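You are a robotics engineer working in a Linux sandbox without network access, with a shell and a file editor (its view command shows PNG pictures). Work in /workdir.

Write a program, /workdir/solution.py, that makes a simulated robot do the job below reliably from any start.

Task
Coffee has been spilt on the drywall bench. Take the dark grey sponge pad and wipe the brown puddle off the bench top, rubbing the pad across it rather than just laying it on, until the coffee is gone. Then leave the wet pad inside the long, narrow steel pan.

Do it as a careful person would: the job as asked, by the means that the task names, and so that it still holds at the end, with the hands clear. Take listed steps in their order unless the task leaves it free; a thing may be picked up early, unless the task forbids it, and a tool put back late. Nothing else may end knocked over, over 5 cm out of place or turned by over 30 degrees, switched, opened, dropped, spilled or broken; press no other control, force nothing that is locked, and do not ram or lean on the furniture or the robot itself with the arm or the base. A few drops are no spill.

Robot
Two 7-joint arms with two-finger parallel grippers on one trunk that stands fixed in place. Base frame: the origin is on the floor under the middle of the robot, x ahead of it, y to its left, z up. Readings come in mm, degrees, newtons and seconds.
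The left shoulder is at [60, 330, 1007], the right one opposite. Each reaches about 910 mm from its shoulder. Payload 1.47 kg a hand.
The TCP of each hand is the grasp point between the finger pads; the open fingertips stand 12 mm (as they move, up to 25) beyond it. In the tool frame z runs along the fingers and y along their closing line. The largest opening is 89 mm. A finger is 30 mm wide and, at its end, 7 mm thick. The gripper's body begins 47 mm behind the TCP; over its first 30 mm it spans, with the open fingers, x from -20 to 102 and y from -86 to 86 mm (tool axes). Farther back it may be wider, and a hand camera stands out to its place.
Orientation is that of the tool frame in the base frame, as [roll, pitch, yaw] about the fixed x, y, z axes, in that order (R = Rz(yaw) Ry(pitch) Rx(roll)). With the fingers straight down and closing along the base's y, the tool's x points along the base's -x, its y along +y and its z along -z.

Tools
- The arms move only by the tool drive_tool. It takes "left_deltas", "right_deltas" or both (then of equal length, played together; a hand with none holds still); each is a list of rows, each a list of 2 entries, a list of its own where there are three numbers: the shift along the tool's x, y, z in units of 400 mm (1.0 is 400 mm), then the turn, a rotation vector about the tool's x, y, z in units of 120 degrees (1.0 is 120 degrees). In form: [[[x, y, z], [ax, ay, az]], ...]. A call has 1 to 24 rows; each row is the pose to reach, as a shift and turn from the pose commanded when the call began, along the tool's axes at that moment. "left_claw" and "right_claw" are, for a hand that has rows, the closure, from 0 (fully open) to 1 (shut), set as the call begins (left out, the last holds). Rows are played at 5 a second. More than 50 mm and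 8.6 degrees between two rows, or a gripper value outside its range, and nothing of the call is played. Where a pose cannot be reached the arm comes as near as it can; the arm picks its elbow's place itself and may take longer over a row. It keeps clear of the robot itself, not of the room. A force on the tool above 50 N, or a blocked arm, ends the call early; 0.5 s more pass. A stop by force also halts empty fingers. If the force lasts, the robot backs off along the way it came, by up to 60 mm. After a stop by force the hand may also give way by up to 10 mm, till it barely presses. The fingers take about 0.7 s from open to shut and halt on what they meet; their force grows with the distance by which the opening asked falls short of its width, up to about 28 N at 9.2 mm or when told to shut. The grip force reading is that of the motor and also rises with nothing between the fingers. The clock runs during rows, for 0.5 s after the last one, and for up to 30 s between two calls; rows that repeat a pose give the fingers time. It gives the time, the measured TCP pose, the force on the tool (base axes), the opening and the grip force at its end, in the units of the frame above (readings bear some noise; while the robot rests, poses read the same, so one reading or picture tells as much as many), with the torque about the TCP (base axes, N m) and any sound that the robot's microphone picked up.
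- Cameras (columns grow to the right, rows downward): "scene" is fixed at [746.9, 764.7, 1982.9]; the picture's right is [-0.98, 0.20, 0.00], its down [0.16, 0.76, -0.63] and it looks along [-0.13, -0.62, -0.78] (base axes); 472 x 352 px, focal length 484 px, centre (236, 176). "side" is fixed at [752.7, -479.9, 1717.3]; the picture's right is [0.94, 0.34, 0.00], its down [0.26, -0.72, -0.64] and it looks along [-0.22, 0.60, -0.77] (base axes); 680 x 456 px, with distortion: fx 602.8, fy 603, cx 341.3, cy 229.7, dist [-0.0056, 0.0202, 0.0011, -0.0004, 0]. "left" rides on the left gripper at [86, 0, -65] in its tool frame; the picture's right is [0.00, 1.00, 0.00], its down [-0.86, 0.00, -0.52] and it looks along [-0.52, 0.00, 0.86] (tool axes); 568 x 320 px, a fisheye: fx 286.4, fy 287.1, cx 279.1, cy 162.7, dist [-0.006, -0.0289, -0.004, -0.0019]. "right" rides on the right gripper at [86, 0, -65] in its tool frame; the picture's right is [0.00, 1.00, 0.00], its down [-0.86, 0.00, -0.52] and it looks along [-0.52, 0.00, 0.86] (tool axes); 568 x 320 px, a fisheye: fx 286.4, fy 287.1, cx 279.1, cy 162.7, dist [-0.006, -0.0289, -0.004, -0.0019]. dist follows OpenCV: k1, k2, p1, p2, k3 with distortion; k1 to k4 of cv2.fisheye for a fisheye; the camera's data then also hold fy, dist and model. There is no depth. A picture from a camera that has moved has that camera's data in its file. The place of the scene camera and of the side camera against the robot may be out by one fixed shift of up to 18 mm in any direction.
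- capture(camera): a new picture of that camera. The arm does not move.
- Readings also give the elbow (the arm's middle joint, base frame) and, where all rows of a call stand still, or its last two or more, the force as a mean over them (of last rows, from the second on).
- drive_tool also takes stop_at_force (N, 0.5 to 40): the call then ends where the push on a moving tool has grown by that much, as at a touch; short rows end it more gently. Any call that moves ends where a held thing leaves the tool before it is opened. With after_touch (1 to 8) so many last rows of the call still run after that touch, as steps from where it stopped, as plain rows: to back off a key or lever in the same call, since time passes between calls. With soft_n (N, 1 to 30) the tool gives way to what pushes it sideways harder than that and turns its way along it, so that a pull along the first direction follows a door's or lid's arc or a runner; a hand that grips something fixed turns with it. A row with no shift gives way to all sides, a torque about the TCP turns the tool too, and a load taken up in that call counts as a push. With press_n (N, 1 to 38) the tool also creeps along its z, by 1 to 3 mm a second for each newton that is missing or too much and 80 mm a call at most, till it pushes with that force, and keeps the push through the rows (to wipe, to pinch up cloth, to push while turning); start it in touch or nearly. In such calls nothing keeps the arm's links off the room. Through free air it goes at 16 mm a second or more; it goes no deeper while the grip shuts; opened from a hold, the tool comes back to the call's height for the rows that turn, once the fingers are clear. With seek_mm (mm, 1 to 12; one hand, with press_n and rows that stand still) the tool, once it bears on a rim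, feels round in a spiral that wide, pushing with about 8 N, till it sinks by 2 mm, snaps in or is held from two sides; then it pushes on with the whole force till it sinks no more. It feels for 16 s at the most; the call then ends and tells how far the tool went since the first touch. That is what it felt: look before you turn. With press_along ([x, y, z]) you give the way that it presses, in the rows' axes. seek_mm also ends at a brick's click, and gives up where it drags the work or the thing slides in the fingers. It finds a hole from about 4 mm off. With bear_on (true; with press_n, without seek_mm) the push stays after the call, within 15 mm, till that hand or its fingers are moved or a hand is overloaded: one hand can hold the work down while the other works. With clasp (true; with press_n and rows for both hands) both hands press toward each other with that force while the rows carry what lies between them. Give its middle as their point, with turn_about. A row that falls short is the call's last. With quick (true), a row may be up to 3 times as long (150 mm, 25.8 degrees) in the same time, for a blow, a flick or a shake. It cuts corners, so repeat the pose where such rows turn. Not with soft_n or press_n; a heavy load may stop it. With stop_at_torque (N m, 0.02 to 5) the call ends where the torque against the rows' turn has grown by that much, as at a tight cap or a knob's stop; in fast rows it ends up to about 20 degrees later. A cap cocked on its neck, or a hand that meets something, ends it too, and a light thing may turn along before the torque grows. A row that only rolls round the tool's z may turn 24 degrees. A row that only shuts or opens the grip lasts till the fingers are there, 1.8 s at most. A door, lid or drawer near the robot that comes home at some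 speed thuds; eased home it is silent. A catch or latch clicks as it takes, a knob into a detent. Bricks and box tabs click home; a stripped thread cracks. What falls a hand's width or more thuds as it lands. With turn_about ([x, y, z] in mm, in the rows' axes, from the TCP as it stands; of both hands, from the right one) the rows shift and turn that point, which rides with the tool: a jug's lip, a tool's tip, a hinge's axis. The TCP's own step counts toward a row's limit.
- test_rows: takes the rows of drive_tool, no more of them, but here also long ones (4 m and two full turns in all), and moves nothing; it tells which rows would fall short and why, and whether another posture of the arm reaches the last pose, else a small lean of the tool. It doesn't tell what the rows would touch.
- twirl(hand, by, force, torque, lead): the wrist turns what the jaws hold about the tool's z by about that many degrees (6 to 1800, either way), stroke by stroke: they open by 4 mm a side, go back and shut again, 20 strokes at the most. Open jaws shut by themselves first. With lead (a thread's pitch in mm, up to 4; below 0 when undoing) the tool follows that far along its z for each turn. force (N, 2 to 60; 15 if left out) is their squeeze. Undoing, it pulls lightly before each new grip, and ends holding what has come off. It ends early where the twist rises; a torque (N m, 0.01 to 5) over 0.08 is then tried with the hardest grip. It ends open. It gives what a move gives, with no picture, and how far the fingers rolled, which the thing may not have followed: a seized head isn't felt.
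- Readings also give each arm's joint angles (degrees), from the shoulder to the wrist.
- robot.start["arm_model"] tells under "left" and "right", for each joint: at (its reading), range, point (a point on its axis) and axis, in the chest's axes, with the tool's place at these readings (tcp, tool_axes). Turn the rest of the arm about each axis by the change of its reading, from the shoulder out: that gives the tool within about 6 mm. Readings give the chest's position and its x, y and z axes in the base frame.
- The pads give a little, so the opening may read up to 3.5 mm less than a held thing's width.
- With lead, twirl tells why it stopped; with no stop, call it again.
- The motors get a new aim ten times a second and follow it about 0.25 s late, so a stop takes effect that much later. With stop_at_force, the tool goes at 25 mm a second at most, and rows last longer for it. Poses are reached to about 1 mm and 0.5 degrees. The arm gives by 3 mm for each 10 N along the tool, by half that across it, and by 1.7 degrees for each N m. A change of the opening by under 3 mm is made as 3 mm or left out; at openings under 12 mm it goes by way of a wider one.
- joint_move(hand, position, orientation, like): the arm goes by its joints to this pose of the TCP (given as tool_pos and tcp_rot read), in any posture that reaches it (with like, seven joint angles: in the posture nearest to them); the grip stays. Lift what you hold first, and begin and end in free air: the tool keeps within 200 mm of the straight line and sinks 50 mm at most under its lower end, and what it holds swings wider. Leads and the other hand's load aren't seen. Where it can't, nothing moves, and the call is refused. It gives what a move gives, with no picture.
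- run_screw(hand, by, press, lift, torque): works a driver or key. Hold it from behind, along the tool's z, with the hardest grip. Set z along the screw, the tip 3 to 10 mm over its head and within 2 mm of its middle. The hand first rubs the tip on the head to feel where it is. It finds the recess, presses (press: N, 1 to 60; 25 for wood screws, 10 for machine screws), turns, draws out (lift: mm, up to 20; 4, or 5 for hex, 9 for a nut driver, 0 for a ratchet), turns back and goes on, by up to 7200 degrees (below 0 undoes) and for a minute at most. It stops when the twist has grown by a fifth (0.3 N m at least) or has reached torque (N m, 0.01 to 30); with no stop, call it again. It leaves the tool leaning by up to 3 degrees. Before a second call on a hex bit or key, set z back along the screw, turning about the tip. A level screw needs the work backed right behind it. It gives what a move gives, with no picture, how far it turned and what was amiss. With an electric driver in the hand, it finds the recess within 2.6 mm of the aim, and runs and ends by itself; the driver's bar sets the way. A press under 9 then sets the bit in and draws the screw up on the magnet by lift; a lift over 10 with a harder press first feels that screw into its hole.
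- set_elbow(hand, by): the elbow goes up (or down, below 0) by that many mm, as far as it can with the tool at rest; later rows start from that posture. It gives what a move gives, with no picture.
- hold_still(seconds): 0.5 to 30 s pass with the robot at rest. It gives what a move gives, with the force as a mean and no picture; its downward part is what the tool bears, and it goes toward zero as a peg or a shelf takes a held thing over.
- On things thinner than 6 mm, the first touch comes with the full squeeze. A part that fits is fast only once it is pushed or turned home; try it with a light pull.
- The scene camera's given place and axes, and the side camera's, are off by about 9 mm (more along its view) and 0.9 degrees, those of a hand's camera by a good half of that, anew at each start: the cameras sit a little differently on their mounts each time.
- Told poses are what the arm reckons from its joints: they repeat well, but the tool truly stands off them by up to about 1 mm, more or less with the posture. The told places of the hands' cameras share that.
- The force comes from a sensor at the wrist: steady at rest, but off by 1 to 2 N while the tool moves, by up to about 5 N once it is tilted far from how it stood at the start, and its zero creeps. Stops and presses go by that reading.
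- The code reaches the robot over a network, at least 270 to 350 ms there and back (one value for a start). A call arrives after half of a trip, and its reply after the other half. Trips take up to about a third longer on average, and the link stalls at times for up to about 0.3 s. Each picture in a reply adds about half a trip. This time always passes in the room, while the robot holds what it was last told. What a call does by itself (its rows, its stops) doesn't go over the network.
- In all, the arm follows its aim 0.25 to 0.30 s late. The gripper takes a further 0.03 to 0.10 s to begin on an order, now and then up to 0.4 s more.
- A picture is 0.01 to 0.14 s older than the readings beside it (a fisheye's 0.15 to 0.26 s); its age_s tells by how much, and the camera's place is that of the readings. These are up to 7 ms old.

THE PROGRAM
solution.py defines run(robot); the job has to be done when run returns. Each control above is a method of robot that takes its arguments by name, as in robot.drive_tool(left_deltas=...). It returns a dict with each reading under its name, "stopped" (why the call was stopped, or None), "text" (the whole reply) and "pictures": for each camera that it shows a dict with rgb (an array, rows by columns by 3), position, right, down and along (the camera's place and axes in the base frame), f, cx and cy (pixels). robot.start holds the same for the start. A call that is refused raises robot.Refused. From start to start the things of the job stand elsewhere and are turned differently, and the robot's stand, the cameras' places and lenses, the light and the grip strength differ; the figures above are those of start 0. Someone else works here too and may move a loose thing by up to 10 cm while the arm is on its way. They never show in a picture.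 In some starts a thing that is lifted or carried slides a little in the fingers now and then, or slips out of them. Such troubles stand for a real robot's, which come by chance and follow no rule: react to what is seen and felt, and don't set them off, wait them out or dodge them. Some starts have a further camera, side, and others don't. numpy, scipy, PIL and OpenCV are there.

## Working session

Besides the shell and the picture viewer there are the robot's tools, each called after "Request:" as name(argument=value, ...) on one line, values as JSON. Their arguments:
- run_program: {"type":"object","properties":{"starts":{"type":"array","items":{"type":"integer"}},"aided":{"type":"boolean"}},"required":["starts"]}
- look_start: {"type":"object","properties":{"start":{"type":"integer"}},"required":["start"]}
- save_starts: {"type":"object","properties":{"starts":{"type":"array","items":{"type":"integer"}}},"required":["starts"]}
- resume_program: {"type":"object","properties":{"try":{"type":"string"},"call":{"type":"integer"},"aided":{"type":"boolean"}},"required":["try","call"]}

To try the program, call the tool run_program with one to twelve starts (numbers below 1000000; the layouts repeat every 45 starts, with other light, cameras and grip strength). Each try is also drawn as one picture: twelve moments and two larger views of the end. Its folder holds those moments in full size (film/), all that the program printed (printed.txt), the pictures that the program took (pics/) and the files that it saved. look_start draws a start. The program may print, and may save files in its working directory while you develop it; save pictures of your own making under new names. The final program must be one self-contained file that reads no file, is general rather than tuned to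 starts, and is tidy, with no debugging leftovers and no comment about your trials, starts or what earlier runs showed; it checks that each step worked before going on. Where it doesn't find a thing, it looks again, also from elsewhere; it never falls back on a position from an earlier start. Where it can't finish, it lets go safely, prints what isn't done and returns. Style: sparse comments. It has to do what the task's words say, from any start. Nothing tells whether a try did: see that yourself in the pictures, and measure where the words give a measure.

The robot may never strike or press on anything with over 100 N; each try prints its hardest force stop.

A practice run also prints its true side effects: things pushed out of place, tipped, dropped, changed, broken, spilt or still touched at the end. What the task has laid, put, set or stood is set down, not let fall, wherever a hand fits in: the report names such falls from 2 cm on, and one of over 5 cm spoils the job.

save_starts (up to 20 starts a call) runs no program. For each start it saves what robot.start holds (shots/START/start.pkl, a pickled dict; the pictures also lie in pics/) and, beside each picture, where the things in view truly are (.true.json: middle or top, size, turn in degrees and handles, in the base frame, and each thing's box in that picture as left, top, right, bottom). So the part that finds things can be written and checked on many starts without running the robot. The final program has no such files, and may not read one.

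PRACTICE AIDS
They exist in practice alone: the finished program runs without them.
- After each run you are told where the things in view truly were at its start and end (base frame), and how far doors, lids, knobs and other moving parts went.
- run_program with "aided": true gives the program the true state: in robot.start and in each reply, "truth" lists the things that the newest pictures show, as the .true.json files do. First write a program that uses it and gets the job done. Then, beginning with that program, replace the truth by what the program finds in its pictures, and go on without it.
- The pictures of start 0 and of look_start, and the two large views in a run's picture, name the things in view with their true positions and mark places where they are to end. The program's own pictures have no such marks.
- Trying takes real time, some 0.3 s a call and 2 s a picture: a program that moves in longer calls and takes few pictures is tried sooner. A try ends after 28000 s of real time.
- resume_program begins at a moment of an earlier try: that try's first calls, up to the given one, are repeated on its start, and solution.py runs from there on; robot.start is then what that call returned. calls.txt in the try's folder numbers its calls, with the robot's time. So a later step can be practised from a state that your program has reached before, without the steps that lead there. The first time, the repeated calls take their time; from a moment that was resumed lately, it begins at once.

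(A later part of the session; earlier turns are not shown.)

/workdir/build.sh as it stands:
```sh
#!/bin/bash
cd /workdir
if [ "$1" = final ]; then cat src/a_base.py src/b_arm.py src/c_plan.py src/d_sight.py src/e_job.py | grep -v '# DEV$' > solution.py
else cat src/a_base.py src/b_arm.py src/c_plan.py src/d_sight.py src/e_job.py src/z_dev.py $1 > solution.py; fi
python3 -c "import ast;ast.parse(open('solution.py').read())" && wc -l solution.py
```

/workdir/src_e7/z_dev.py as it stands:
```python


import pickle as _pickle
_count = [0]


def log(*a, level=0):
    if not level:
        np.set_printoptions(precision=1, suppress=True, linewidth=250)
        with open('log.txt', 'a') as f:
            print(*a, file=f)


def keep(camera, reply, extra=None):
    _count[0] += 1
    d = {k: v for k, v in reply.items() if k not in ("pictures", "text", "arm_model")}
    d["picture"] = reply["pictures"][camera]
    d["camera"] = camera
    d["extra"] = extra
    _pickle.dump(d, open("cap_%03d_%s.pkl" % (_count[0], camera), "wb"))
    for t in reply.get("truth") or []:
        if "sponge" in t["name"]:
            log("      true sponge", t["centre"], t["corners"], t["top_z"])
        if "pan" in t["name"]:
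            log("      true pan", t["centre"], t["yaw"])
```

```bash
cd /workdir && cat src/d_sight.py
```

```text
def warmth(rgb):
    return np.log((rgb[..., 0] + 4) / (rgb[..., 2] + 4))


class Picture:
    """A picture with its camera; `seen` marks the pixels that the robot does not cover."""

    def __init__(self, data, correction=np.zeros(6)):
        self.rgb = np.asarray(data["rgb"], np.float32)[:, :, :3]
        self.told = np.array(data["position"], float), np.array([data["right"], data["down"], data["along"]], float).T
        self.focal = np.array([data["f"], data.get("fy", data["f"])], float)
        self.centre = np.array([data["cx"], data["cy"]], float)
        self.fisheye = data.get("model") == "fisheye"
        self.dist = np.array(data.get("dist", [0] * 5), float)
        self.seen = np.ones(self.rgb.shape[:2], np.float32)
        self.wood = None
        self.correct(correction)

    def correct(self, correction):
        self.pose = joined(self.told, (correction[:3], spin(correction[3:])))

    def project(self, points):
        q, k = placed(points, inverse(self.pose)), self.dist
        r = np.hypot(q[..., 0], q[..., 1]) + 1e-9
        angle = np.arctan2(r, q[..., 2])
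        if self.fisheye:
            s = np.minimum(angle, 1.1) ** 2
            scale = angle * (1 + s * (k[0] + s * (k[1] + s * (k[2] + s * k[3]))))
        else:
            scale = np.tan(np.minimum(angle, 1.3))
            s = np.minimum(scale, 0.8) ** 2
            scale = scale * (1 + s * (k[0] + s * (k[1] + s * k[4])))
        return q[..., :2] * (scale / r)[..., None] * self.focal + self.centre

    def hide(self, centres, radius):
        local = placed(centres, inverse(self.pose))
        for (u, v), q in zip(self.project(centres), local):
            if q[2] > radius:
                size = self.focal[0] * radius / (np.linalg.norm(q) if self.fisheye else q[2])
                cv2.circle(self.seen, (int(u), int(v)), int(1.1 * size) + 1, 0, -1)

    def hide_box(self, pose, size):
        outline = cv2.convexHull(self.project(placed(box(size, 7), pose)).astype(np.int32))
        cv2.fillConvexPoly(self.seen, outline, 0)

    def hide_pan(self, pan):
        self.hide_box(shifted(pan, -30 * UP), (2 * PAN_RIM[0] + 4, 2 * PAN_RIM[1] + 8, 64))

    def sample(self, points):
        """The colours at a grid of points, and how well each is seen."""
        uv = self.project(points).astype(np.float32)
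        seen = cv2.remap(self.seen, uv[..., 0], uv[..., 1], cv2.INTER_LINEAR)
        if self.fisheye:
            seen *= np.linalg.norm((uv - self.centre) / self.focal, axis=-1) < 1.0
        return cv2.remap(self.rgb, uv[..., 0], uv[..., 1], cv2.INTER_LINEAR, borderMode=cv2.BORDER_REPLICATE), seen

    def bench_colour(self):
        rgb, seen = self.sample(plane((720, 0), (200, 450), BENCH, 5))
        rgb = rgb[seen > 0.9]
        warm = warmth(rgb) > np.percentile(warmth(rgb), 70) - 0.2
        return np.median(rgb[warm], axis=0)

    def greyness(self, rgb):
        """0 for the colour of the bench, about 1 for grey, below 0 for brown and red."""
        shade = 0.14 / np.clip(self.lightness(rgb), 0.17, 1) - 0.14
        return (warmth(self.wood) - warmth(rgb)) / 0.55 + shade

    def hue(self, rgb):
        """How much redder and how much yellower than the bench."""
        ratio = np.log((rgb + 4) / (self.wood + 4))
        return ratio[..., 0] - ratio[..., 1], ratio[..., 1] - ratio[..., 2]

    def lightness(self, rgb):
        return rgb.mean(-1) / self.wood.mean()


def plane(centre, half, height, step):
    xs, ys = [c + step * np.arange(-int(h / step), int(h / step) + 1) for c, h in zip(centre, half)]
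    return lattice(xs, ys, [height]).reshape(len(xs), len(ys), 3)


def ramp(value, low, high):
    return np.clip((value - low) / (high - low), 0, 1)


def mount_correction(picture, tool):
    """How a hand camera sits off its told place, from the outline of its open fingers."""
    corners = np.array([(15, 51.5, -22), (15, 51.5, 11.5), (15, 44.5, 12), (-14.5, 44.5, 12), (-15, 44.5, -12)])
    at = np.r_[np.linspace(0.03, 0.9, 12), np.linspace(1.2, 1.8, 5), np.linspace(2.1, 2.9, 10), np.linspace(3.15, 3.95, 8)]
    outline = np.array([[np.interp(at + d, range(5), c) for c in corners.T] for d in (0, 0.01)]).transpose(0, 2, 1)
    outline = placed(np.stack([outline, outline[::-1] * [1, -1, 1]], 1), tool)
    light = ramp(picture.lightness(picture.rgb), 0.22, 0.55)
    spread = np.array([4, 4, 4, 0.3, 0.3, 0.3])

    def cost(x, image, gap):
        picture.correct(x * spread)
        uv, ahead = picture.project(outline)
        normal = (ahead - uv)[..., ::-1] * [-1, 1]
        normal *= gap / np.linalg.norm(normal, axis=-1, keepdims=True)
        sides = [ndimage.map_coordinates(image, (uv + s * normal).T[::-1], order=1, mode="nearest") for s in (1, -1)]
        return (sides[1] - sides[0]).mean() + 0.004 * x @ x

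    x = np.zeros(6)
    for blur in (10, 4, 1.5):
        fit = minimize(cost, x, (cv2.GaussianBlur(light, (0, 0), blur), blur), method="BFGS", options={"eps": 0.003})
        x = fit.x
    log("   mount", x * spread, fit.fun)  # DEV
    return x * spread if fit.fun < -0.2 else np.zeros(6)


def front_edge(pictures):
    """The x at which the bench top begins."""
    grid, wood = plane((520, 0), (220, 400), BENCH, 4), False
    for picture in pictures:
        rgb, seen = picture.sample(grid)
        wood = wood | (np.abs(picture.greyness(rgb)) < 0.35) & (seen > 0.9)
    return grid[np.argmax(wood.mean(1) > 0.25), 0, 0]


def like_steel(picture, rgb):
    return ramp(picture.greyness(rgb), 0.25, 0.6)


def like_sponge(picture, rgb):
    return like_steel(picture, rgb) * ramp(picture.lightness(rgb), 1.05, 0.85)


Outline = namedtuple("Outline", "likeness size height overhang")
Match = namedtuple("Match", "score pose filled clear seen")
PAN_TOP = Outline(like_steel, 2 * PAN_RIM[:2], PAN_RIM[2], 35)
SPONGE_FACE = Outline(like_sponge, (98, 66), BENCH + 22, 0)
SPONGE_SIDE = Outline(like_sponge, (98, 28), BENCH + 62, -15)


def match_outline(pictures, outline, centre, reach, yaws, step, front=-np.inf):
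    """The best place on the bench for a level rectangle that is filled with its likeness and clear of it all round."""
    likeness, size, height, overhang = outline
    margin = 6 + 0.1 * size[1]
    half = np.asarray(reach) + np.hypot(*size) / 2 + margin + 2 * step
    grid = plane(centre, np.broadcast_to(half, 2), height, step)
    total = np.zeros(grid.shape[:2] + (2,), np.float32)
    for picture in pictures:
        rgb, seen = picture.sample(grid)
        total += np.dstack([(2 * likeness(picture, rgb) - 1) * seen, seen])
    total = cv2.GaussianBlur(total / np.maximum(total[..., 1:], 1), (0, 0), max(2 / step, 0.6))
    inner = [2 * int(s / step / 2) + 1 for s in size]
    outer = [n + 2 * round(margin / step) for n in inner]
    span = int(np.hypot(*grid.shape[:2]) / 2) if step > 2 else grid.shape[0] // 2
    offsets = lattice(*[np.arange(-span, span + 1)] * 2).reshape(2 * span + 1, -1, 2)
    matches = []
    for yaw in yaws:
        R = spin(yaw * UP)
        turned = offsets @ R[:2, :2].T
        rows, columns = (turned + np.array(grid.shape[:2]) // 2).astype(np.float32).transpose(2, 0, 1)
        layers = cv2.remap(total, columns, rows, cv2.INTER_LINEAR)
        inside, whole = [cv2.boxFilter(layers, -1, (n[1], n[0]), normalize=False, borderType=cv2.BORDER_CONSTANT)
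                         for n in (inner, outer)]
        around, inside = (whole - inside) / (np.prod(outer) - np.prod(inner)), inside / np.prod(inner)
        places = centre[:2] + step * turned
        allowed = (np.abs(turned) * step <= reach).all(-1) & (places[..., 0] - np.abs(R[0, :2]) @ size / 2 > front - overhang)
        score = np.where(allowed, 1.5 * inside[..., 0] - around[..., 0], -9)
        at = np.unravel_index(np.argmax(score), score.shape)
        filled, ringed = [0.5 + 0.5 * part[at][0] / max(part[at][1], 0.05) for part in (inside, around)]
        matches.append(Match(score[at], (np.r_[places[at], height], R), filled, 1 - ringed, min(inside[at][1], around[at][1])))
    return max(matches, key=lambda match: match.score)


def refine(pictures, outline, pose):
    return match_outline(pictures, outline, pose[0], 9, yaw_of(pose[1][:, 0]) + np.arange(-3, 3.1, 0.5), 1)


def locate(pictures, outline, near, reach, front):
    return refine(pictures, outline, match_outline(pictures, outline, near, reach, range(0, 180, 4), 4, front).pose)


def find_pan(pictures, near, reach, front):
    match = locate(pictures, PAN_TOP, near, reach, front)
    log("   pan", match.pose[0], round(yaw_of(match.pose[1][:, 0]), 1), "score %.2f filled %.2f clear %.2f seen %.2f" % (match.score, *match[2:]))  # DEV
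    return match.pose if match.filled > 0.85 and match.clear > 0.42 and match.seen > 0.6 else None


def pan_has_moved(pictures, pan, front):
    """Whether another place explains the pictures clearly better."""
    here, best = refine(pictures, PAN_TOP, pan), locate(pictures, PAN_TOP, pan[0], 120, front)
    log("   pan check", best.pose[0], round(yaw_of(best.pose[1][:, 0]), 1), "gain %.2f filled %.2f clear %.2f seen %.2f" % (best.score - here.score, *here[2:]))  # DEV
    return best.score - here.score > 0.12


def find_sponge(pictures, near, reach, front):
    """The pose of the sponge's middle, whether it lies flat or stands on edge, or None."""
    best = 0.56, None
    for outline, tipped in ((SPONGE_FACE, 0), (SPONGE_SIDE, 90)):
        match = locate(pictures, outline, near, reach, front)
        fit = match.filled + match.clear - 1
        log("   sponge", tipped, match.pose[0], round(yaw_of(match.pose[1][:, 0]), 1), "fit %.2f filled %.2f clear %.2f seen %.2f" % (fit, *match[2:]))  # DEV
        if fit > best[0] and match.seen > 0.5:
            R = match.pose[1] @ spin([tipped, 0, 0])
            best = fit, (np.r_[match.pose[0][:2], BENCH + np.abs(R[2]) @ SPONGE / 2], R)
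    return best[1]


def brownness(picture, rgb):
    """About 0 for the bench and for red or yellow things, above 1 for coffee."""
    return np.minimum(-picture.greyness(rgb), 5 * np.minimum(*picture.hue(rgb)))


def find_coffee(pictures, centre, half, level, least):
    """Patches of at least `least` mm2 that look browner than `level`, largest first."""
    grid = plane(centre, half, BENCH, 1.5)
    brown = np.zeros(grid.shape[:2])
    for picture in pictures:
        rgb, seen = picture.sample(grid)
        brown = np.maximum(brown, seen * brownness(picture, cv2.GaussianBlur(rgb, (0, 0), 1)))
    labels, count = ndimage.label(brown > level)
    sizes = np.bincount(labels.ravel())
    return [grid[labels == n][:, :2] for n in sorted(range(1, count + 1), key=lambda n: -sizes[n]) if sizes[n] * 1.5 ** 2 >= least]


def shows_sponge_inside(picture, pan):
    """Seen from above, the foam is a shade redder than the steel around it."""
    rgb, seen = picture.sample(placed(plane((0, 0), (136, 44), 0, 2), pan))
    rgb = cv2.GaussianBlur(rgb, (0, 0), 1.5)
    red = np.log((rgb[..., 0] + 4) / (rgb[..., 1] + 4))
    red = np.clip(red - np.percentile(red, 30, axis=0), -0.03, 0.07) * seen * like_steel(picture, rgb)
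    score = cv2.boxFilter(red, -1, (7, 35), borderType=cv2.BORDER_CONSTANT).max()
    log("   inside score", score)  # DEV
    return score > 0.04


class Clutter:
    """The room taken by other things: the space through which no camera sees bare bench."""
    STEP, LAYER = 5, 15

    def __init__(self, from_above, from_aside):
        self.grid = plane((720, 0), (360, 700), BENCH, self.STEP)
        taken, nearest = False, np.inf
        for picture in from_above:
            covered, seen = self.evidence(picture, 4)
            distance = np.where(seen, np.linalg.norm(self.grid - picture.pose[0], axis=-1), np.inf)
            taken, nearest = np.where(distance < nearest, covered, taken), np.minimum(nearest, distance)
        layers = []
        for layer in range(11):
            for picture in from_above + from_aside if layer > 1 else []:
                covered, seen = self.evidence(picture, (layer - 0.5) * self.LAYER)
                taken &= covered | ~seen
            taken = ndimage.binary_opening(taken, np.ones((5, 5)))
            layers.append(ndimage.distance_transform_edt(~taken) * self.STEP - 8 if taken.any() else taken + 99.0)
        self.distance = np.array(layers)

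    def evidence(self, picture, height):
        rgb, seen = picture.sample(self.grid + height * UP)
        red, yellow = picture.hue(rgb)
        return (np.abs(picture.greyness(rgb) + 0.1) > 0.42) | (red - yellow > 0.25), seen > 0.9

    def room(self, points):
        cells = np.round((points - self.grid[0, 0] - 15 * UP) / [self.STEP, self.STEP, self.LAYER]).astype(int)
        i, j, k = np.clip(cells, 0, np.array(self.distance.shape)[[1, 2, 0]] - 1).T
        return self.distance[k, i, j].min()
```

```bash
cd /workdir && cat src/e_job.py
```

```text
class Job:
    """What is known of the bench, and the steps of the work."""
    MIDDLE, EXTENT = np.array([700, 0]), np.array([280, 480])

    def __init__(self, robot):
        self.robot, self.readings = robot, dict(robot.start)
        self.arms = {name: Arm(robot, name, self.readings) for name in HANDS}
        self.cameras = {}
        for name, data in robot.start["pictures"].items():
            picture = Picture(data)
            picture.wood = picture.bench_colour()
            correction = mount_correction(picture, self.arms[name].pose) if name in HANDS else np.zeros(6)
            self.cameras[name] = correction, picture.wood
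            keep(name, robot.start, "start")  # DEV
        self.front = self.pan = self.sponge = self.clutter = None
        self.spill = self.coffee = None  # points of the puddle as first seen, and of what is left
        self.picker = None
        self.holder = self.held = self.level = None  # the sponge in the tool frame, and its axes at rest
        self.wipes, self.clean, self.in_pan = 0, False, False

    def other(self, arm):
        return self.arms[OTHER[arm.name]]

    def look(self, camera):
        correction, wood = self.cameras[camera]
        reply = self.robot.capture(camera=camera)
        keep(camera, {**self.readings, **reply}, None, self)  # DEV
        picture = Picture(reply["pictures"][camera], correction)
        picture.wood = wood
        for arm in self.arms.values():
            for centres, radius in arm.spheres(outside=arm.name != camera):
                picture.hide(centres, radius)
        if self.holder:
            picture.hide_box(joined(self.holder.pose, self.held), SPONGE + 12)
        return picture

    def watch_pan(self, arm, work):
        """Keeps this hand out of the way of the work, with its camera on the pan."""
        side = -arm.inward
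        arm.travel(arm.viewpoint(np.array([620, side * max(260, side * work[1] + 360), BENCH + 470]), self.pan[0]))

    def room_by_pan(self, points):
        return room_outside(points, self.pan)

    def room(self, points):
        return min(self.room_by_pan(points), self.clutter.room(points))

    def survey(self):
        """Finds the pan, the sponge and the coffee, from other places too if need be."""
        if self.holder and not self.holder.holds:
            self.holder = None
        self.pan = self.sponge = None
        for x, y in ((600, 250), (700, 400), (500, 190)):
            for arm in sorted(self.arms.values(), key=lambda arm: -arm.inward * arm.aim[0][1]):
                eye = np.array([x, -arm.inward * y, BENCH + 490])
                arm.travel(arm.viewpoint(eye, np.array([x + 95, -arm.inward * 250, BENCH])))
            missing = self.read_bench([self.look(name) for name in HANDS])
            self.in_pan = missing == "sponge" and self.look_into_pan()
            if self.in_pan or not missing:
                return True
        print(f"The {missing} is nowhere to be seen.")
        return False

    def read_bench(self, pictures):
        """Takes what it can from two pictures of the bench; returns what is still missing."""
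        self.front = self.front or front_edge(pictures)
        log('   front', self.front)  # DEV
        self.pan = self.pan or find_pan(pictures, self.MIDDLE, self.EXTENT, self.front)
        if self.pan is None:
            return "pan"
        if self.holder:
            return None
        for picture in pictures:
            picture.hide_pan(self.pan)
        if self.spill is None:
            puddles = find_coffee(pictures, self.MIDDLE, self.EXTENT, 0.8, 300)
            log("   puddles", [(p.mean(0), len(p) * 2.25) for p in puddles])  # DEV
            if not puddles:
                return "coffee"
            self.spill = self.coffee = puddles[0]
            self.picker = self.arms["right" if self.spill[:, 1].mean() < 0 else "left"]
        self.sponge = find_sponge(pictures, self.MIDDLE, self.EXTENT, self.front)
        if self.sponge is None:
            return "sponge"
        for picture in pictures:
            picture.hide_box(self.sponge, SPONGE + 16)
            picture.hide_box((np.r_[self.spill.mean(0), BENCH], np.eye(3)), np.r_[np.ptp(self.spill, axis=0) + 20, 0])
        self.clutter = Clutter(pictures, [self.look(name) for name in self.cameras if name not in HANDS])

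    def look_into_pan(self):
        arm = self.arms["left" if self.pan[0][1] > 0 else "right"]
        self.watch_pan(self.other(arm), self.pan[0])
        arm.travel(arm.viewpoint(self.pan[0] + 380 * UP, self.pan[0]))
        return shows_sponge_inside(self.look(arm.name), self.pan)

    def check_pan(self):
        """Makes sure that the pan stands where it did; returns the hands' pictures."""
        pictures = {name: self.look(name) for name in HANDS}
        if pan_has_moved(pictures.values(), self.pan, self.front):
            raise Setback("the pan is not where it was")
        return pictures

    def check_hold(self):
        if not self.holder.holds:
            self.holder = None
            raise Setback("the sponge is not in the fingers")

    def follow_sponge(self, arm):
        """Finds the sponge anew under this hand; returns how far it is from where it was."""
        picture = self.check_pan()[arm.name]
        picture.hide_pan(self.pan)
        before, self.sponge = self.sponge, find_sponge([picture], self.sponge[0], 120, self.front)
        if self.sponge is None:
            raise Setback("the sponge is not where it was")
        return apart(before, self.sponge, SPONGE[0])

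    def pick_up(self):
        for _ in range(7):
            for room, arm in product((self.room, self.room_by_pan), (self.picker, self.other(self.picker))):
                grasp = plan_grasp(arm, self.sponge, room)
                pull = None if grasp else plan_pull(arm, self.sponge, room)
                if grasp or pull:
                    break
            else:
                raise Setback("no hand can get at the sponge")
            log("pick", arm.name, room.__name__, "pull" if pull else "grasp")  # DEV
            self.watch_pan(self.other(arm), self.sponge[0])
            if pull:
                self.draw_nearer(arm, *pull)
            elif self.grasp(arm, grasp, room):
                return
        raise Setback("the sponge could not be picked up")

    def draw_nearer(self, arm, behind, pull):
        """Hooks the fingertips behind a sponge that lies too far off for a grasp."""
        lookout = arm.viewpoint(self.sponge[0] + 190 * UP, self.sponge[0])
        arm.travel(lookout)
        if self.follow_sponge(arm) > 8:
            return
        arm.grip(36)
        arm.travel(shifted(behind, 30 * UP), BENCH + 110)
        if arm.move(behind, step=10, stop_at_force=6):
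            arm.move(shifted(behind, pull), shifted(behind, 0.9 * pull), step=10)
        arm.move(shifted(arm.aim, 50 * UP), step=20)
        arm.travel(arm.viewpoint(self.sponge[0] + pull + 190 * UP, self.sponge[0] + pull), BENCH + 110)
        arm.grip(OPEN)
        self.follow_sponge(arm)

    def grasp(self, arm, grasp, room):
        """Closes in on the sponge with a look at each stage; tells whether it is in the fingers."""
        if arm.width < OPEN - 3:
            arm.grip(OPEN)
        hover = arm.within_reach(shifted(grasp, 80 * UP))
        arm.travel(hover)
        if self.follow_sponge(arm) > 18:
            return False
        grasp, planned_for = plan_grasp(arm, self.sponge, room), self.sponge
        if grasp is None:
            return False
        arm.travel(shifted(grasp, 22 * UP), hover[0][2])
        if self.follow_sponge(arm) > 7:
            return False
        grasp = shifted(grasp, self.sponge[0] - planned_for[0])
        if not arm.move(grasp, step=10, stop_at_force=6):
            raise Setback("the fingers met something on their way down")
        arm.grip(50 if is_flat(self.sponge) else 18)
        self.look(arm.name)  # DEV
        p, R = joined(inverse(grasp), self.sponge)
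        R = max((R * flip for flip in ([1, 1, 1], [1, -1, -1], [-1, 1, -1], [-1, -1, 1])), key=np.trace)
        self.holder, self.held, self.level = arm, (p, R), grasp[1] @ R
        arm.move(shifted(grasp, 20 * UP), arm.within_reach(shifted(grasp, 70 * UP)), step=20)
        self.check_hold()
        return True

    def plan_on_bench(self, planner, *arguments):
        arguments = self.holder, self.held, self.level, *arguments
        return planner(*arguments, self.room) or planner(*arguments, self.room_by_pan)

    def wipe(self):
        arm = self.holder
        course = self.plan_on_bench(plan_wipe, self.coffee)
        if course is None:
            self.pass_on("the coffee is out of this hand's reach")
        course = [shifted(pose, -2 * UP) for pose in course]
        self.watch_pan(self.other(arm), course[-1][0])
        arm.travel(arm.within_reach(shifted(course[0], 60 * UP)))
        self.check_hold()
        self.check_pan()
        arm.move(shifted(course[0], 16 * UP), step=25)
        unloaded = arm.force[2]
        touched = arm.move(course[0], step=5, stop_at_force=15) and arm.force[2] - unloaded > 1
        rubbed = touched and arm.move(*course[1:], step=13)
        arm.move(shifted(arm.aim, 25 * UP), step=12)
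        self.check_hold()
        if not rubbed:
            self.lay_down()
            raise Setback("the sponge did not bear on the bench as it should")

    def remains(self):
        """Looks at the wiped place with the free hand; returns the points that are still brown."""
        arm, free = self.holder, self.other(self.holder)
        middle = np.r_[self.spill.mean(0), BENCH]
        aside = middle + [60, -260 * arm.inward, 200]
        arm.travel(arm.within_reach((aside, arm.aim[1])))
        for offset in ([0, 0, 300], [-60, 120 * arm.inward, 330]):
            free.travel(free.viewpoint(middle + offset, middle))
            self.check_hold()
            picture = self.look(free.name)
            if picture.sample(np.c_[self.spill, np.full(len(self.spill), BENCH)][None])[1].mean() > 0.99:
                patches = find_coffee([picture], middle[:2], np.ptp(self.spill, axis=0) / 2 + 90, 0.5, 8)
                log("   remains", [(p.mean(0), len(p) * 2.25) for p in patches])  # DEV
                return np.vstack(patches + [np.zeros((0, 2))])
        raise Setback("the wiped place is hidden")

    def wipe_up(self):
        while not self.clean and self.wipes < 6:
            self.wipe()
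            self.wipes += 1
            left = self.remains()
            # Small spots that further rubbing does not shrink are marks in the wood.
            self.clean = len(left) == 0 or 0.7 * len(self.coffee) < len(left) < 0.04 * len(self.spill)
            self.coffee = left

    def hand_over(self):
        """The free hand takes the sponge by its thickness, at the end that the holder leaves free."""
        giver, taker = self.holder, self.other(self.holder)
        shown = np.array([570, -10 * giver.inward, BENCH + 200]), downward(0, 0, -45 * giver.inward)
        take = joined(shown, (np.array([32, -33 * giver.inward, 0]), spin([-90 * giver.inward, 0, 0])))
        ready = shifted(take, -75 * take[1][:, 2])
        taker.travel(shifted(ready, -120 * take[1][:, 2]))
        giver.travel(joined(shown, inverse(shifted(self.held, [0, 0, 5]))))
        self.check_hold()
        taker.grip(70)
        taker.move(ready)
        if taker.move(take, step=15, stop_at_force=8):
            taker.grip(18)
        if not taker.holds or taker.width > 26:
            taker.grip(70)
            taker.move(ready, step=15)
            self.check_hold()
            self.watch_pan(taker, shown[0])
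            self.lay_down()
            raise Setback("the other hand did not get hold of the sponge")
        giver.grip(82)
        giver.move(shifted(giver.aim, -70 * giver.aim[1][:, 2]), step=15)
        self.holder, self.held = taker, joined(inverse(take), shown)
        self.level = downward(0) @ self.held[1]
        self.check_hold()

    def put_in_pan(self):
        arm = self.holder
        plan = next(filter(None, (plan_set_down(arm, self.held, self.pan, gap) for gap in (0, 15, 35))), None)
        if plan is None:
            self.pass_on("the pan is out of this hand's reach")
        over, down = plan
        self.watch_pan(self.other(arm), self.pan[0])
        arm.travel(arm.within_reach(shifted(over, 60 * UP)))
        arm.move(over, step=20, stop_at_force=8)
        self.check_hold()
        close = refine([self.check_pan()[arm.name]], PAN_TOP, self.pan).pose
        across = self.pan[1][:, 1]
        off = (placed(placed(down[0], inverse(self.pan)), close) - down[0]) @ across * across
        over, down = shifted(over, off), shifted(down, off)
        arm.move(over)
        log("down", down[0], "off", off)  # DEV
        try:
            for force in (3, 5):
                arm.move(shifted(down, 10 * unit(down[0] - over[0])), step=10, stop_at_force=force)
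                self.check_hold()
                if arm.pose[0][2] < down[0][2] + 10:
                    break
            else:
                raise Setback("the sponge met something above the pan's floor")
            self.check_pan()
            arm.grip(36)
            self.holder = None
        finally:
            arm.move(over, step=12)

    def lay_down(self):
        arm = self.holder
        rest = self.plan_on_bench(plan_rest)
        if rest is None:
            raise Setback("there is no free spot for the sponge")
        self.watch_pan(self.other(arm), rest[0])
        arm.travel(shifted(rest, 25 * UP))
        arm.move(rest, step=6, stop_at_force=4)
        arm.grip(OPEN if arm.width > 35 else 50)
        self.holder = None
        arm.move(shifted(arm.aim, 50 * UP), step=15)

    def pass_on(self, why):
        """Lays the sponge down for the other hand to pick up."""
        self.picker = self.other(self.holder)
        self.lay_down()
        raise Setback(why)

    def work(self):
        for _ in range(10):
            try:
                if not self.survey() or self.in_pan:
                    return
                if not self.holder:
                    self.pick_up()
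                self.wipe_up()
                if self.holder.width > 35:
                    self.hand_over()
                self.put_in_pan()
            except (Setback, self.robot.Refused) as setback:
                print("Trying again:", setback)
                log("SETBACK", setback)  # DEV

    def give_up(self):
        steps = [self.lay_down] if self.holder and self.holder.holds and self.pan else []
        for step in steps + [partial(arm.travel, arm.aim, BENCH + 300) for arm in self.arms.values()]:
            with suppress(Setback, self.robot.Refused):
                step()


def run(robot):
    job = Job(robot)
    job.work()
    if not job.in_pan:
        job.give_up()
        print("Not done: the sponge is not in the pan.")
    if not job.clean:
        print("Not done: the coffee is not all wiped up.")
```

```bash
cd /workdir && ./build.sh && ls && ls runs 2>/dev/null | tail -5; cat dev/lab.py
```

```text
1004 solution.py
build.sh
dev
pics
runs
shots
solution.py
src
src_e7
start0
015_start55
015_start59
015_start60
015_start63
015_start74
import json,glob,pickle,time,sys,os
sys.path.insert(0,'/workdir/dev')
from caps import sheet,label
QUIET=[False]
def log(*a,level=0):
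    if not QUIET[0] and not level: print(*a)
for f in ('a_base','b_arm','c_plan','d_sight'): exec(open(f'/workdir/src/{f}.py').read())
np.set_printoptions(precision=1,suppress=True,linewidth=200)
def tool_of(c,h): return np.array(c[h+'_tool_pos']),Rotation.from_euler('xyz',c[h+'_tcp_rot'],degrees=True).as_matrix()
def caps(d): return [pickle.load(open(f,'rb')) for f in sorted(glob.glob(d+'/cap_*.pkl'))]
def pick(C,cam,tag): return [c for c in C if c['camera']==cam and c['extra']==tag]
def true(C,c,name):
    i=[k for k,x in enumerate(C) if x is c][0]
    for x in [c]+C[i::-1]+C[i:]:
        for t in x.get('truth') or []:
            if name in t['name']: return t
def true_sponge(C,c):
    t=true(C,c,'sponge'); k=np.array(t['corners']); a,b=k[1]-k[0]+k[2]-k[3],k[3]-k[0]+k[2]-k[1]
    return np.array(t['centre']),yaw_of(a if np.linalg.norm(a)>np.linalg.norm(b) else b)
def calib(C):
    out={}
    for h in HANDS:
        c=pick(C,h,'start')[0]; P=Picture(c['picture']); P.wood=P.bench_colour()
        out[h]=(mount_correction(P,tool_of(c,h)),P.wood)
    return out
G1=(np.array([17.,0,27]),np.eye(3)); G2=(np.array([-32.,0,37]),np.array([[1.,0,0],[0,0,-1],[0,1,0]]))
def pic(C,c,K):
    h=c['camera']; P=Picture(c['picture'],K[h][0] if h in K else np.zeros(6)); P.wood=K[h][1] if h in K else P.bench_colour()
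    r=dict(c); r['chest position']=[0,0,1007.1]
    for n in HANDS:
        a=Arm(None,n,r)
        for pts,rad in a.spheres(n!=h): P.hide(pts,rad)
        if a.squeeze>2: P.hide(placed(placed(box(SPONGE,9),G1 if a.width>35 else G2),a.pose),8)
    return P
def vis(P,like,center,half,z,step,pose=None,size=None):
    g=plane(center,half,z,step); rgb,seen=P.sample(g); L=like(P,rgb)
    a=(rgb*(0.4+0.6*seen[...,None])).astype(np.uint8); b=np.dstack([L*255*seen,L*255*seen,L*255*seen+(1-seen)*120]).astype(np.uint8)
    if pose is not None:
        q=placed(np.array([[1,1,0],[1,-1,0],[-1,-1,0],[-1,1,0]])*[size[0]/2,size[1]/2,0],pose)
        ij=((q[:,:2]-g[0,0,:2])/step)[:,::-1]
        for im in (a,b): cv2.polylines(im,[(ij*16).astype(np.int32)],True,(0,255,0),1,cv2.LINE_AA,4)
    return np.hstack([a[::-1,::-1],b[::-1,::-1]])
def cap(d,n): return pickle.load(open(glob.glob(f'/workdir/runs/{d}/cap_{n:03d}_*')[0],'rb'))
def jpic(c):
    st=c['state']; h=c['camera']; P=Picture(c['picture'],st['cameras'][h][0]); P.wood=st['cameras'][h][1]
    r=dict(c); r['chest position']=[0,0,1007.1]
    for n in HANDS:
        a=Arm(None,n,r)
        for pts,rad in a.spheres(n!=h): P.hide(pts,rad)
        if st['holder']==n: P.hide_box(joined(a.pose,st['held']),SPONGE+12)
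    return P
def jpair(a,b): return [jpic(a),jpic(b)]
```

Request:
run_program(starts=[53,46,47,50,51,52,54,56,57,58,61,64], aided=true)

```text
start 53: the program ran to its end; ended at 170 s after 73 calls; force stops 0; side effects: none; picture: runs/016_start53/film.png
truly, at the start (base frame, mm): sanding sponge middle [816.0, -150.0, 913.0]; mud pan middle [531.0, 0.0, 939.0], turned -86.0 degrees; dust mask middle [521.0, -450.0, 932.0], turned -90.0 degrees
truly, at the end (base frame, mm): sanding sponge middle [529.0, 5.0, 938.0]; mud pan middle [531.0, 0.0, 939.0], turned -86.0 degrees; dust mask middle [521.0, -450.0, 932.0], turned -90.0 degrees; rubber float middle [596.0, 250.0, 937.0], turned 5.0 degrees

start 46: the program ran to its end; ended at 148 s after 60 calls; force stops 0; side effects: none; picture: runs/016_start46/film.png
truly, at the start (base frame, mm): sanding sponge middle [766.0, -150.0, 913.0]; mud pan middle [754.0, 181.0, 939.0], turned -71.0 degrees; rubber float middle [546.0, 250.0, 937.0], turned 5.0 degrees
truly, at the end (base frame, mm): sanding sponge middle [732.0, 251.0, 938.0]; mud pan middle [754.0, 181.0, 939.0], turned -71.0 degrees; rubber float middle [546.0, 250.0, 937.0], turned 5.0 degrees; abrasive box middle [1012.0, 199.0, 1537.0], turned -90.0 degrees; joint compound tub middle [566.0, 470.0, 970.0], turned -90.0 degrees; abrasive box middle [1009.0, 200.0, 1572.0], turned -88.0 degrees; abrasive box middle [1013.0, 51.0, 1537.0], turned -91.0 degrees; abrasive box middle [1011.0, 348.0, 1537.0], turned -88.0 degrees; dust mask middle [672.0, -450.0, 932.0], turned -90.0 degrees

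start 47: the program ran to its end; ended at 166 s after 73 calls; force stops 0; side effects: none; picture: runs/016_start47/film.png
truly, at the start (base frame, mm): sanding sponge middle [816.0, -100.0, 913.0]; mud pan middle [781.0, 184.0, 939.0], turned 103.0 degrees; dust mask middle [562.0, -400.0, 932.0], turned -90.0 degrees
truly, at the end (base frame, mm): sanding sponge middle [767.0, 250.0, 938.0]; mud pan middle [781.0, 184.0, 939.0], turned 103.0 degrees; rubber float middle [596.0, 300.0, 937.0], turned 5.0 degrees; dust mask middle [562.0, -400.0, 932.0], turned -90.0 degrees; abrasive box middle [1062.0, 249.0, 1537.0], turned -90.0 degrees

start 50: the program ran to its end; ended at 145 s after 60 calls; force stops 0; side effects: none; picture: runs/016_start50/film.png
truly, at the start (base frame, mm): sanding sponge middle [766.0, -200.0, 913.0]; mud pan middle [760.0, 90.0, 939.0], turned 91.0 degrees; rubber float middle [546.0, 200.0, 937.0], turned 5.0 degrees
truly, at the end (base frame, mm): sanding sponge middle [763.0, 125.0, 938.0]; mud pan middle [760.0, 90.0, 939.0], turned 91.0 degrees; rubber float middle [546.0, 200.0, 937.0], turned 5.0 degrees; abrasive box middle [1012.0, 149.0, 1537.0], turned -90.0 degrees; abrasive box middle [1013.0, 1.0, 1537.0], turned -91.0 degrees; abrasive box middle [1009.0, 150.0, 1572.0], turned -88.0 degrees; screw box middle [969.0, -249.0, 1550.0], turned -90.0 degrees

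start 51: the program ran to its end; ended at 143 s after 60 calls; force stops 0; side effects: none; picture: runs/016_start51/film.png
truly, at the start (base frame, mm): sanding sponge middle [766.0, -100.0, 913.0]; mud pan middle [754.0, 126.0, 939.0], turned -101.0 degrees
truly, at the end (base frame, mm): sanding sponge middle [761.0, 123.0, 938.0]; mud pan middle [754.0, 126.0, 939.0], turned -101.0 degrees; rubber float middle [546.0, 300.0, 937.0], turned 5.0 degrees; abrasive box middle [1013.0, 101.0, 1537.0], turned -91.0 degrees; abrasive box middle [1012.0, 249.0, 1537.0], turned -90.0 degrees; abrasive box middle [1011.0, 99.0, 1572.0], turned -88.0 degrees

start 52: the program ran to its end; ended at 143 s after 60 calls; force stops 0; side effects: none; picture: runs/016_start52/film.png
truly, at the start (base frame, mm): sanding sponge middle [766.0, -150.0, 913.0]; mud pan middle [586.0, 20.0, 939.0], turned 24.0 degrees; rubber float middle [546.0, 250.0, 937.0], turned 5.0 degrees
truly, at the end (base frame, mm): sanding sponge middle [585.0, 26.0, 938.0]; mud pan middle [586.0, 20.0, 939.0], turned 24.0 degrees; rubber float middle [546.0, 250.0, 937.0], turned 5.0 degrees; dust mask middle [619.0, -450.0, 932.0], turned -90.0 degrees

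start 54: the program ran to its end; ended at 141 s after 60 calls; force stops 0; side effects: none; picture: runs/016_start54/film.png
truly, at the start (base frame, mm): sanding sponge middle [766.0, -150.0, 913.0]; mud pan middle [690.0, 68.0, 939.0], turned -165.0 degrees; rubber float middle [546.0, 250.0, 937.0], turned 5.0 degrees
truly, at the end (base frame, mm): sanding sponge middle [634.0, 58.0, 938.0]; mud pan middle [690.0, 68.0, 939.0], turned -165.0 degrees; rubber float middle [546.0, 250.0, 937.0], turned 5.0 degrees; dust mask middle [645.0, -450.0, 932.0], turned -90.0 degrees

start 56: the program ran to its end; ended at 143 s after 60 calls; force stops 0; side effects: none; picture: runs/016_start56/film.png
truly, at the start (base frame, mm): sanding sponge middle [766.0, -150.0, 913.0]; mud pan middle [736.0, 181.0, 939.0], turned -98.0 degrees; rubber float middle [546.0, 250.0, 937.0], turned 5.0 degrees
truly, at the end (base frame, mm): sanding sponge middle [737.0, 179.0, 938.0]; mud pan middle [736.0, 181.0, 939.0], turned -98.0 degrees; rubber float middle [546.0, 250.0, 937.0], turned 5.0 degrees; abrasive box middle [1012.0, 199.0, 1537.0], turned -90.0 degrees; joint compound tub middle [566.0, 470.0, 970.0], turned -90.0 degrees; abrasive box middle [1013.0, 51.0, 1537.0], turned -91.0 degrees; abrasive box middle [1009.0, 200.0, 1572.0], turned -88.0 degrees; dust mask middle [599.0, -450.0, 932.0], turned -90.0 degrees; abrasive box middle [1011.0, 348.0, 1537.0], turned -88.0 degrees

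start 57: the program ran to its end; ended at 142 s after 60 calls; force stops 0; side effects: none; picture: runs/016_start57/film.png
truly, at the start (base frame, mm): sanding sponge middle [766.0, -150.0, 913.0]; mud pan middle [743.0, 121.0, 939.0], turned -81.0 degrees; rubber float middle [546.0, 250.0, 937.0], turned 5.0 degrees
truly, at the end (base frame, mm): sanding sponge middle [737.0, 176.0, 938.0]; mud pan middle [743.0, 121.0, 939.0], turned -81.0 degrees; rubber float middle [546.0, 250.0, 937.0], turned 5.0 degrees; abrasive box middle [1012.0, 199.0, 1537.0], turned -90.0 degrees; abrasive box middle [1013.0, 51.0, 1537.0], turned -91.0 degrees; dust mask middle [601.0, -450.0, 932.0], turned -90.0 degrees; abrasive box middle [1009.0, 200.0, 1572.0], turned -88.0 degrees

start 58: the program ran to its end; ended at 143 s after 60 calls; force stops 0; side effects: none; picture: runs/016_start58/film.png
truly, at the start (base frame, mm): sanding sponge middle [766.0, -150.0, 913.0]; mud pan middle [770.0, 242.0, 939.0], turned 111.0 degrees; rubber float middle [546.0, 250.0, 937.0], turned 5.0 degrees
truly, at the end (base frame, mm): sanding sponge middle [761.0, 276.0, 938.0]; mud pan middle [770.0, 242.0, 939.0], turned 111.0 degrees; rubber float middle [546.0, 250.0, 937.0], turned 5.0 degrees; joint compound tub middle [566.0, 470.0, 970.0], turned -90.0 degrees; abrasive box middle [1012.0, 199.0, 1537.0], turned -90.0 degrees; abrasive box middle [1011.0, 348.0, 1537.0], turned -88.0 degrees; abrasive box middle [1009.0, 200.0, 1572.0], turned -88.0 degrees; abrasive box middle [1009.0, 352.0, 1572.0], turned -91.0 degrees; joint tape roll middle [1014.0, 298.0, 926.0], turned -91.0 degrees
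truly, parts that move: mud mixer speed dial turns from 0 (shut) to 120 (open) degrees: 0 at the start, 0 to 0 on the way, 0 at the end

start 61: the program ran to its end; ended at 140 s after 60 calls; force stops 0; side effects: none; picture: runs/016_start61/film.png
truly, at the start (base frame, mm): sanding sponge middle [766.0, -100.0, 913.0]; mud pan middle [709.0, 109.0, 939.0], turned -13.0 degrees; rubber float middle [546.0, 300.0, 937.0], turned 5.0 degrees
truly, at the end (base frame, mm): sanding sponge middle [658.0, 128.0, 938.0]; mud pan middle [709.0, 109.0, 939.0], turned -13.0 degrees; rubber float middle [546.0, 300.0, 937.0], turned 5.0 degrees; dust mask middle [674.0, -400.0, 932.0], turned -90.0 degrees; abrasive box middle [1013.0, 101.0, 1537.0], turned -91.0 degrees

start 64: the program ran to its end; ended at 137 s after 60 calls; force stops 0; side effects: none; picture: runs/016_start64/film.png
truly, at the start (base frame, mm): sanding sponge middle [766.0, -100.0, 913.0]; mud pan middle [718.0, 194.0, 939.0], turned 100.0 degrees; rubber float middle [546.0, 300.0, 937.0], turned 5.0 degrees
truly, at the end (base frame, mm): sanding sponge middle [703.0, 248.0, 938.0]; mud pan middle [718.0, 194.0, 939.0], turned 100.0 degrees; rubber float middle [546.0, 300.0, 937.0], turned 5.0 degrees; dust mask middle [566.0, -342.0, 932.0], turned -90.0 degrees; abrasive box middle [1012.0, 249.0, 1537.0], turned -90.0 degrees; joint compound tub middle [566.0, 520.0, 970.0], turned -90.0 degrees
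```

```bash
cd /workdir && for d in runs/016_*; do echo "== $d"; cat $d/printed.txt; grep -E "SETBACK|inside score|remains|sponge (0|90)" $d/log.txt | tail -4; done
```

```text
== runs/016_start46
   remains []
   sponge 0 [586.6 488.1 922. ] 3.0 fit 0.39 filled 0.85 clear 0.53 seen 0.81
   sponge 90 [590.8 450.5 962. ] 25.0 fit 0.36 filled 0.91 clear 0.45 seen 0.95
   inside score 0.06499594
== runs/016_start47
   remains []
   sponge 0 [ 923.1 -371.4  922. ] 93.5 fit 0.44 filled 0.81 clear 0.62 seen 1.00
   sponge 90 [ 879.4 -367.3  962. ] 93.0 fit 0.40 filled 0.81 clear 0.58 seen 1.00
   inside score 0.06681653
== runs/016_start50
   remains []
   sponge 0 [ 873.5 -470.2  922. ] 92.5 fit 0.47 filled 0.86 clear 0.61 seen 1.00
   sponge 90 [ 835.9 -454.5  962. ] 92.5 fit 0.38 filled 0.84 clear 0.55 seen 1.00
   inside score 0.06383213
== runs/016_start51
   remains []
   sponge 0 [ 874.  -369.1  922. ] 92.5 fit 0.32 filled 0.58 clear 0.74 seen 1.00
   sponge 90 [ 835.8 -363.5  962. ] 92.5 fit 0.33 filled 0.62 clear 0.71 seen 1.00
   inside score 0.063592434
== runs/016_start52
   remains []
   sponge 0 [ 887.  -400.1  922. ] 3.0 fit 0.46 filled 0.93 clear 0.53 seen 1.00
   sponge 90 [607.5 460.2 962. ] 38.5 fit 0.43 filled 0.93 clear 0.50 seen 0.88
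   inside score 0.04501322
== runs/016_start53
   remains []
   sponge 0 [ 938.  -400.1  922. ] 3.0 fit 0.45 filled 0.89 clear 0.56 seen 1.00
   sponge 90 [ 880.3 -407.   962. ] 91.0 fit 0.37 filled 0.86 clear 0.51 seen 1.00
   inside score 0.057819415
== runs/016_start54
   remains []
   sponge 0 [ 888.1 -401.   922. ] 3.0 fit 0.25 filled 0.50 clear 0.75 seen 1.00
   sponge 90 [612.4 488.4 962. ] 103.0 fit 0.40 filled 0.73 clear 0.67 seen 1.00
   inside score 0.06092358
== runs/016_start56
   remains []
   sponge 0 [591.7 488.3 922. ] 15.0 fit 0.45 filled 0.79 clear 0.66 seen 0.78
   sponge 90 [597.  451.5 962. ] 27.5 fit 0.43 filled 0.92 clear 0.51 seen 0.90
   inside score 0.06564325
== runs/016_start57
   remains []
   sponge 0 [591.7 488.3 922. ] 15.0 fit 0.32 filled 0.71 clear 0.61 seen 0.84
   sponge 90 [594. 452. 962.] 24.5 fit 0.35 filled 0.83 clear 0.52 seen 0.95
   inside score 0.069883816
== runs/016_start58
   remains []
   sponge 0 [ 883.1 -401.1  922. ] 3.0 fit 0.31 filled 0.58 clear 0.73 seen 1.00
   sponge 90 [598.2 451.7 962. ] 33.0 fit 0.42 filled 0.91 clear 0.50 seen 0.88
   inside score 0.05848961
== runs/016_start61
   remains []
   sponge 0 [ 892.1 -353.   922. ] 3.0 fit 0.34 filled 0.64 clear 0.70 seen 1.00
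   sponge 90 [ 837.7 -361.4  962. ] 92.5 fit 0.37 filled 0.67 clear 0.70 seen 1.00
   inside score 0.07
== runs/016_start64
   remains []
   sponge 0 [ 867.7 -359.4  922. ] 93.0 fit 0.28 filled 0.50 clear 0.78 seen 1.00
   sponge 90 [ 952. -320.  962.] 2.5 fit 0.26 filled 0.58 clear 0.68 seen 1.00
   inside score 0.05580047
```

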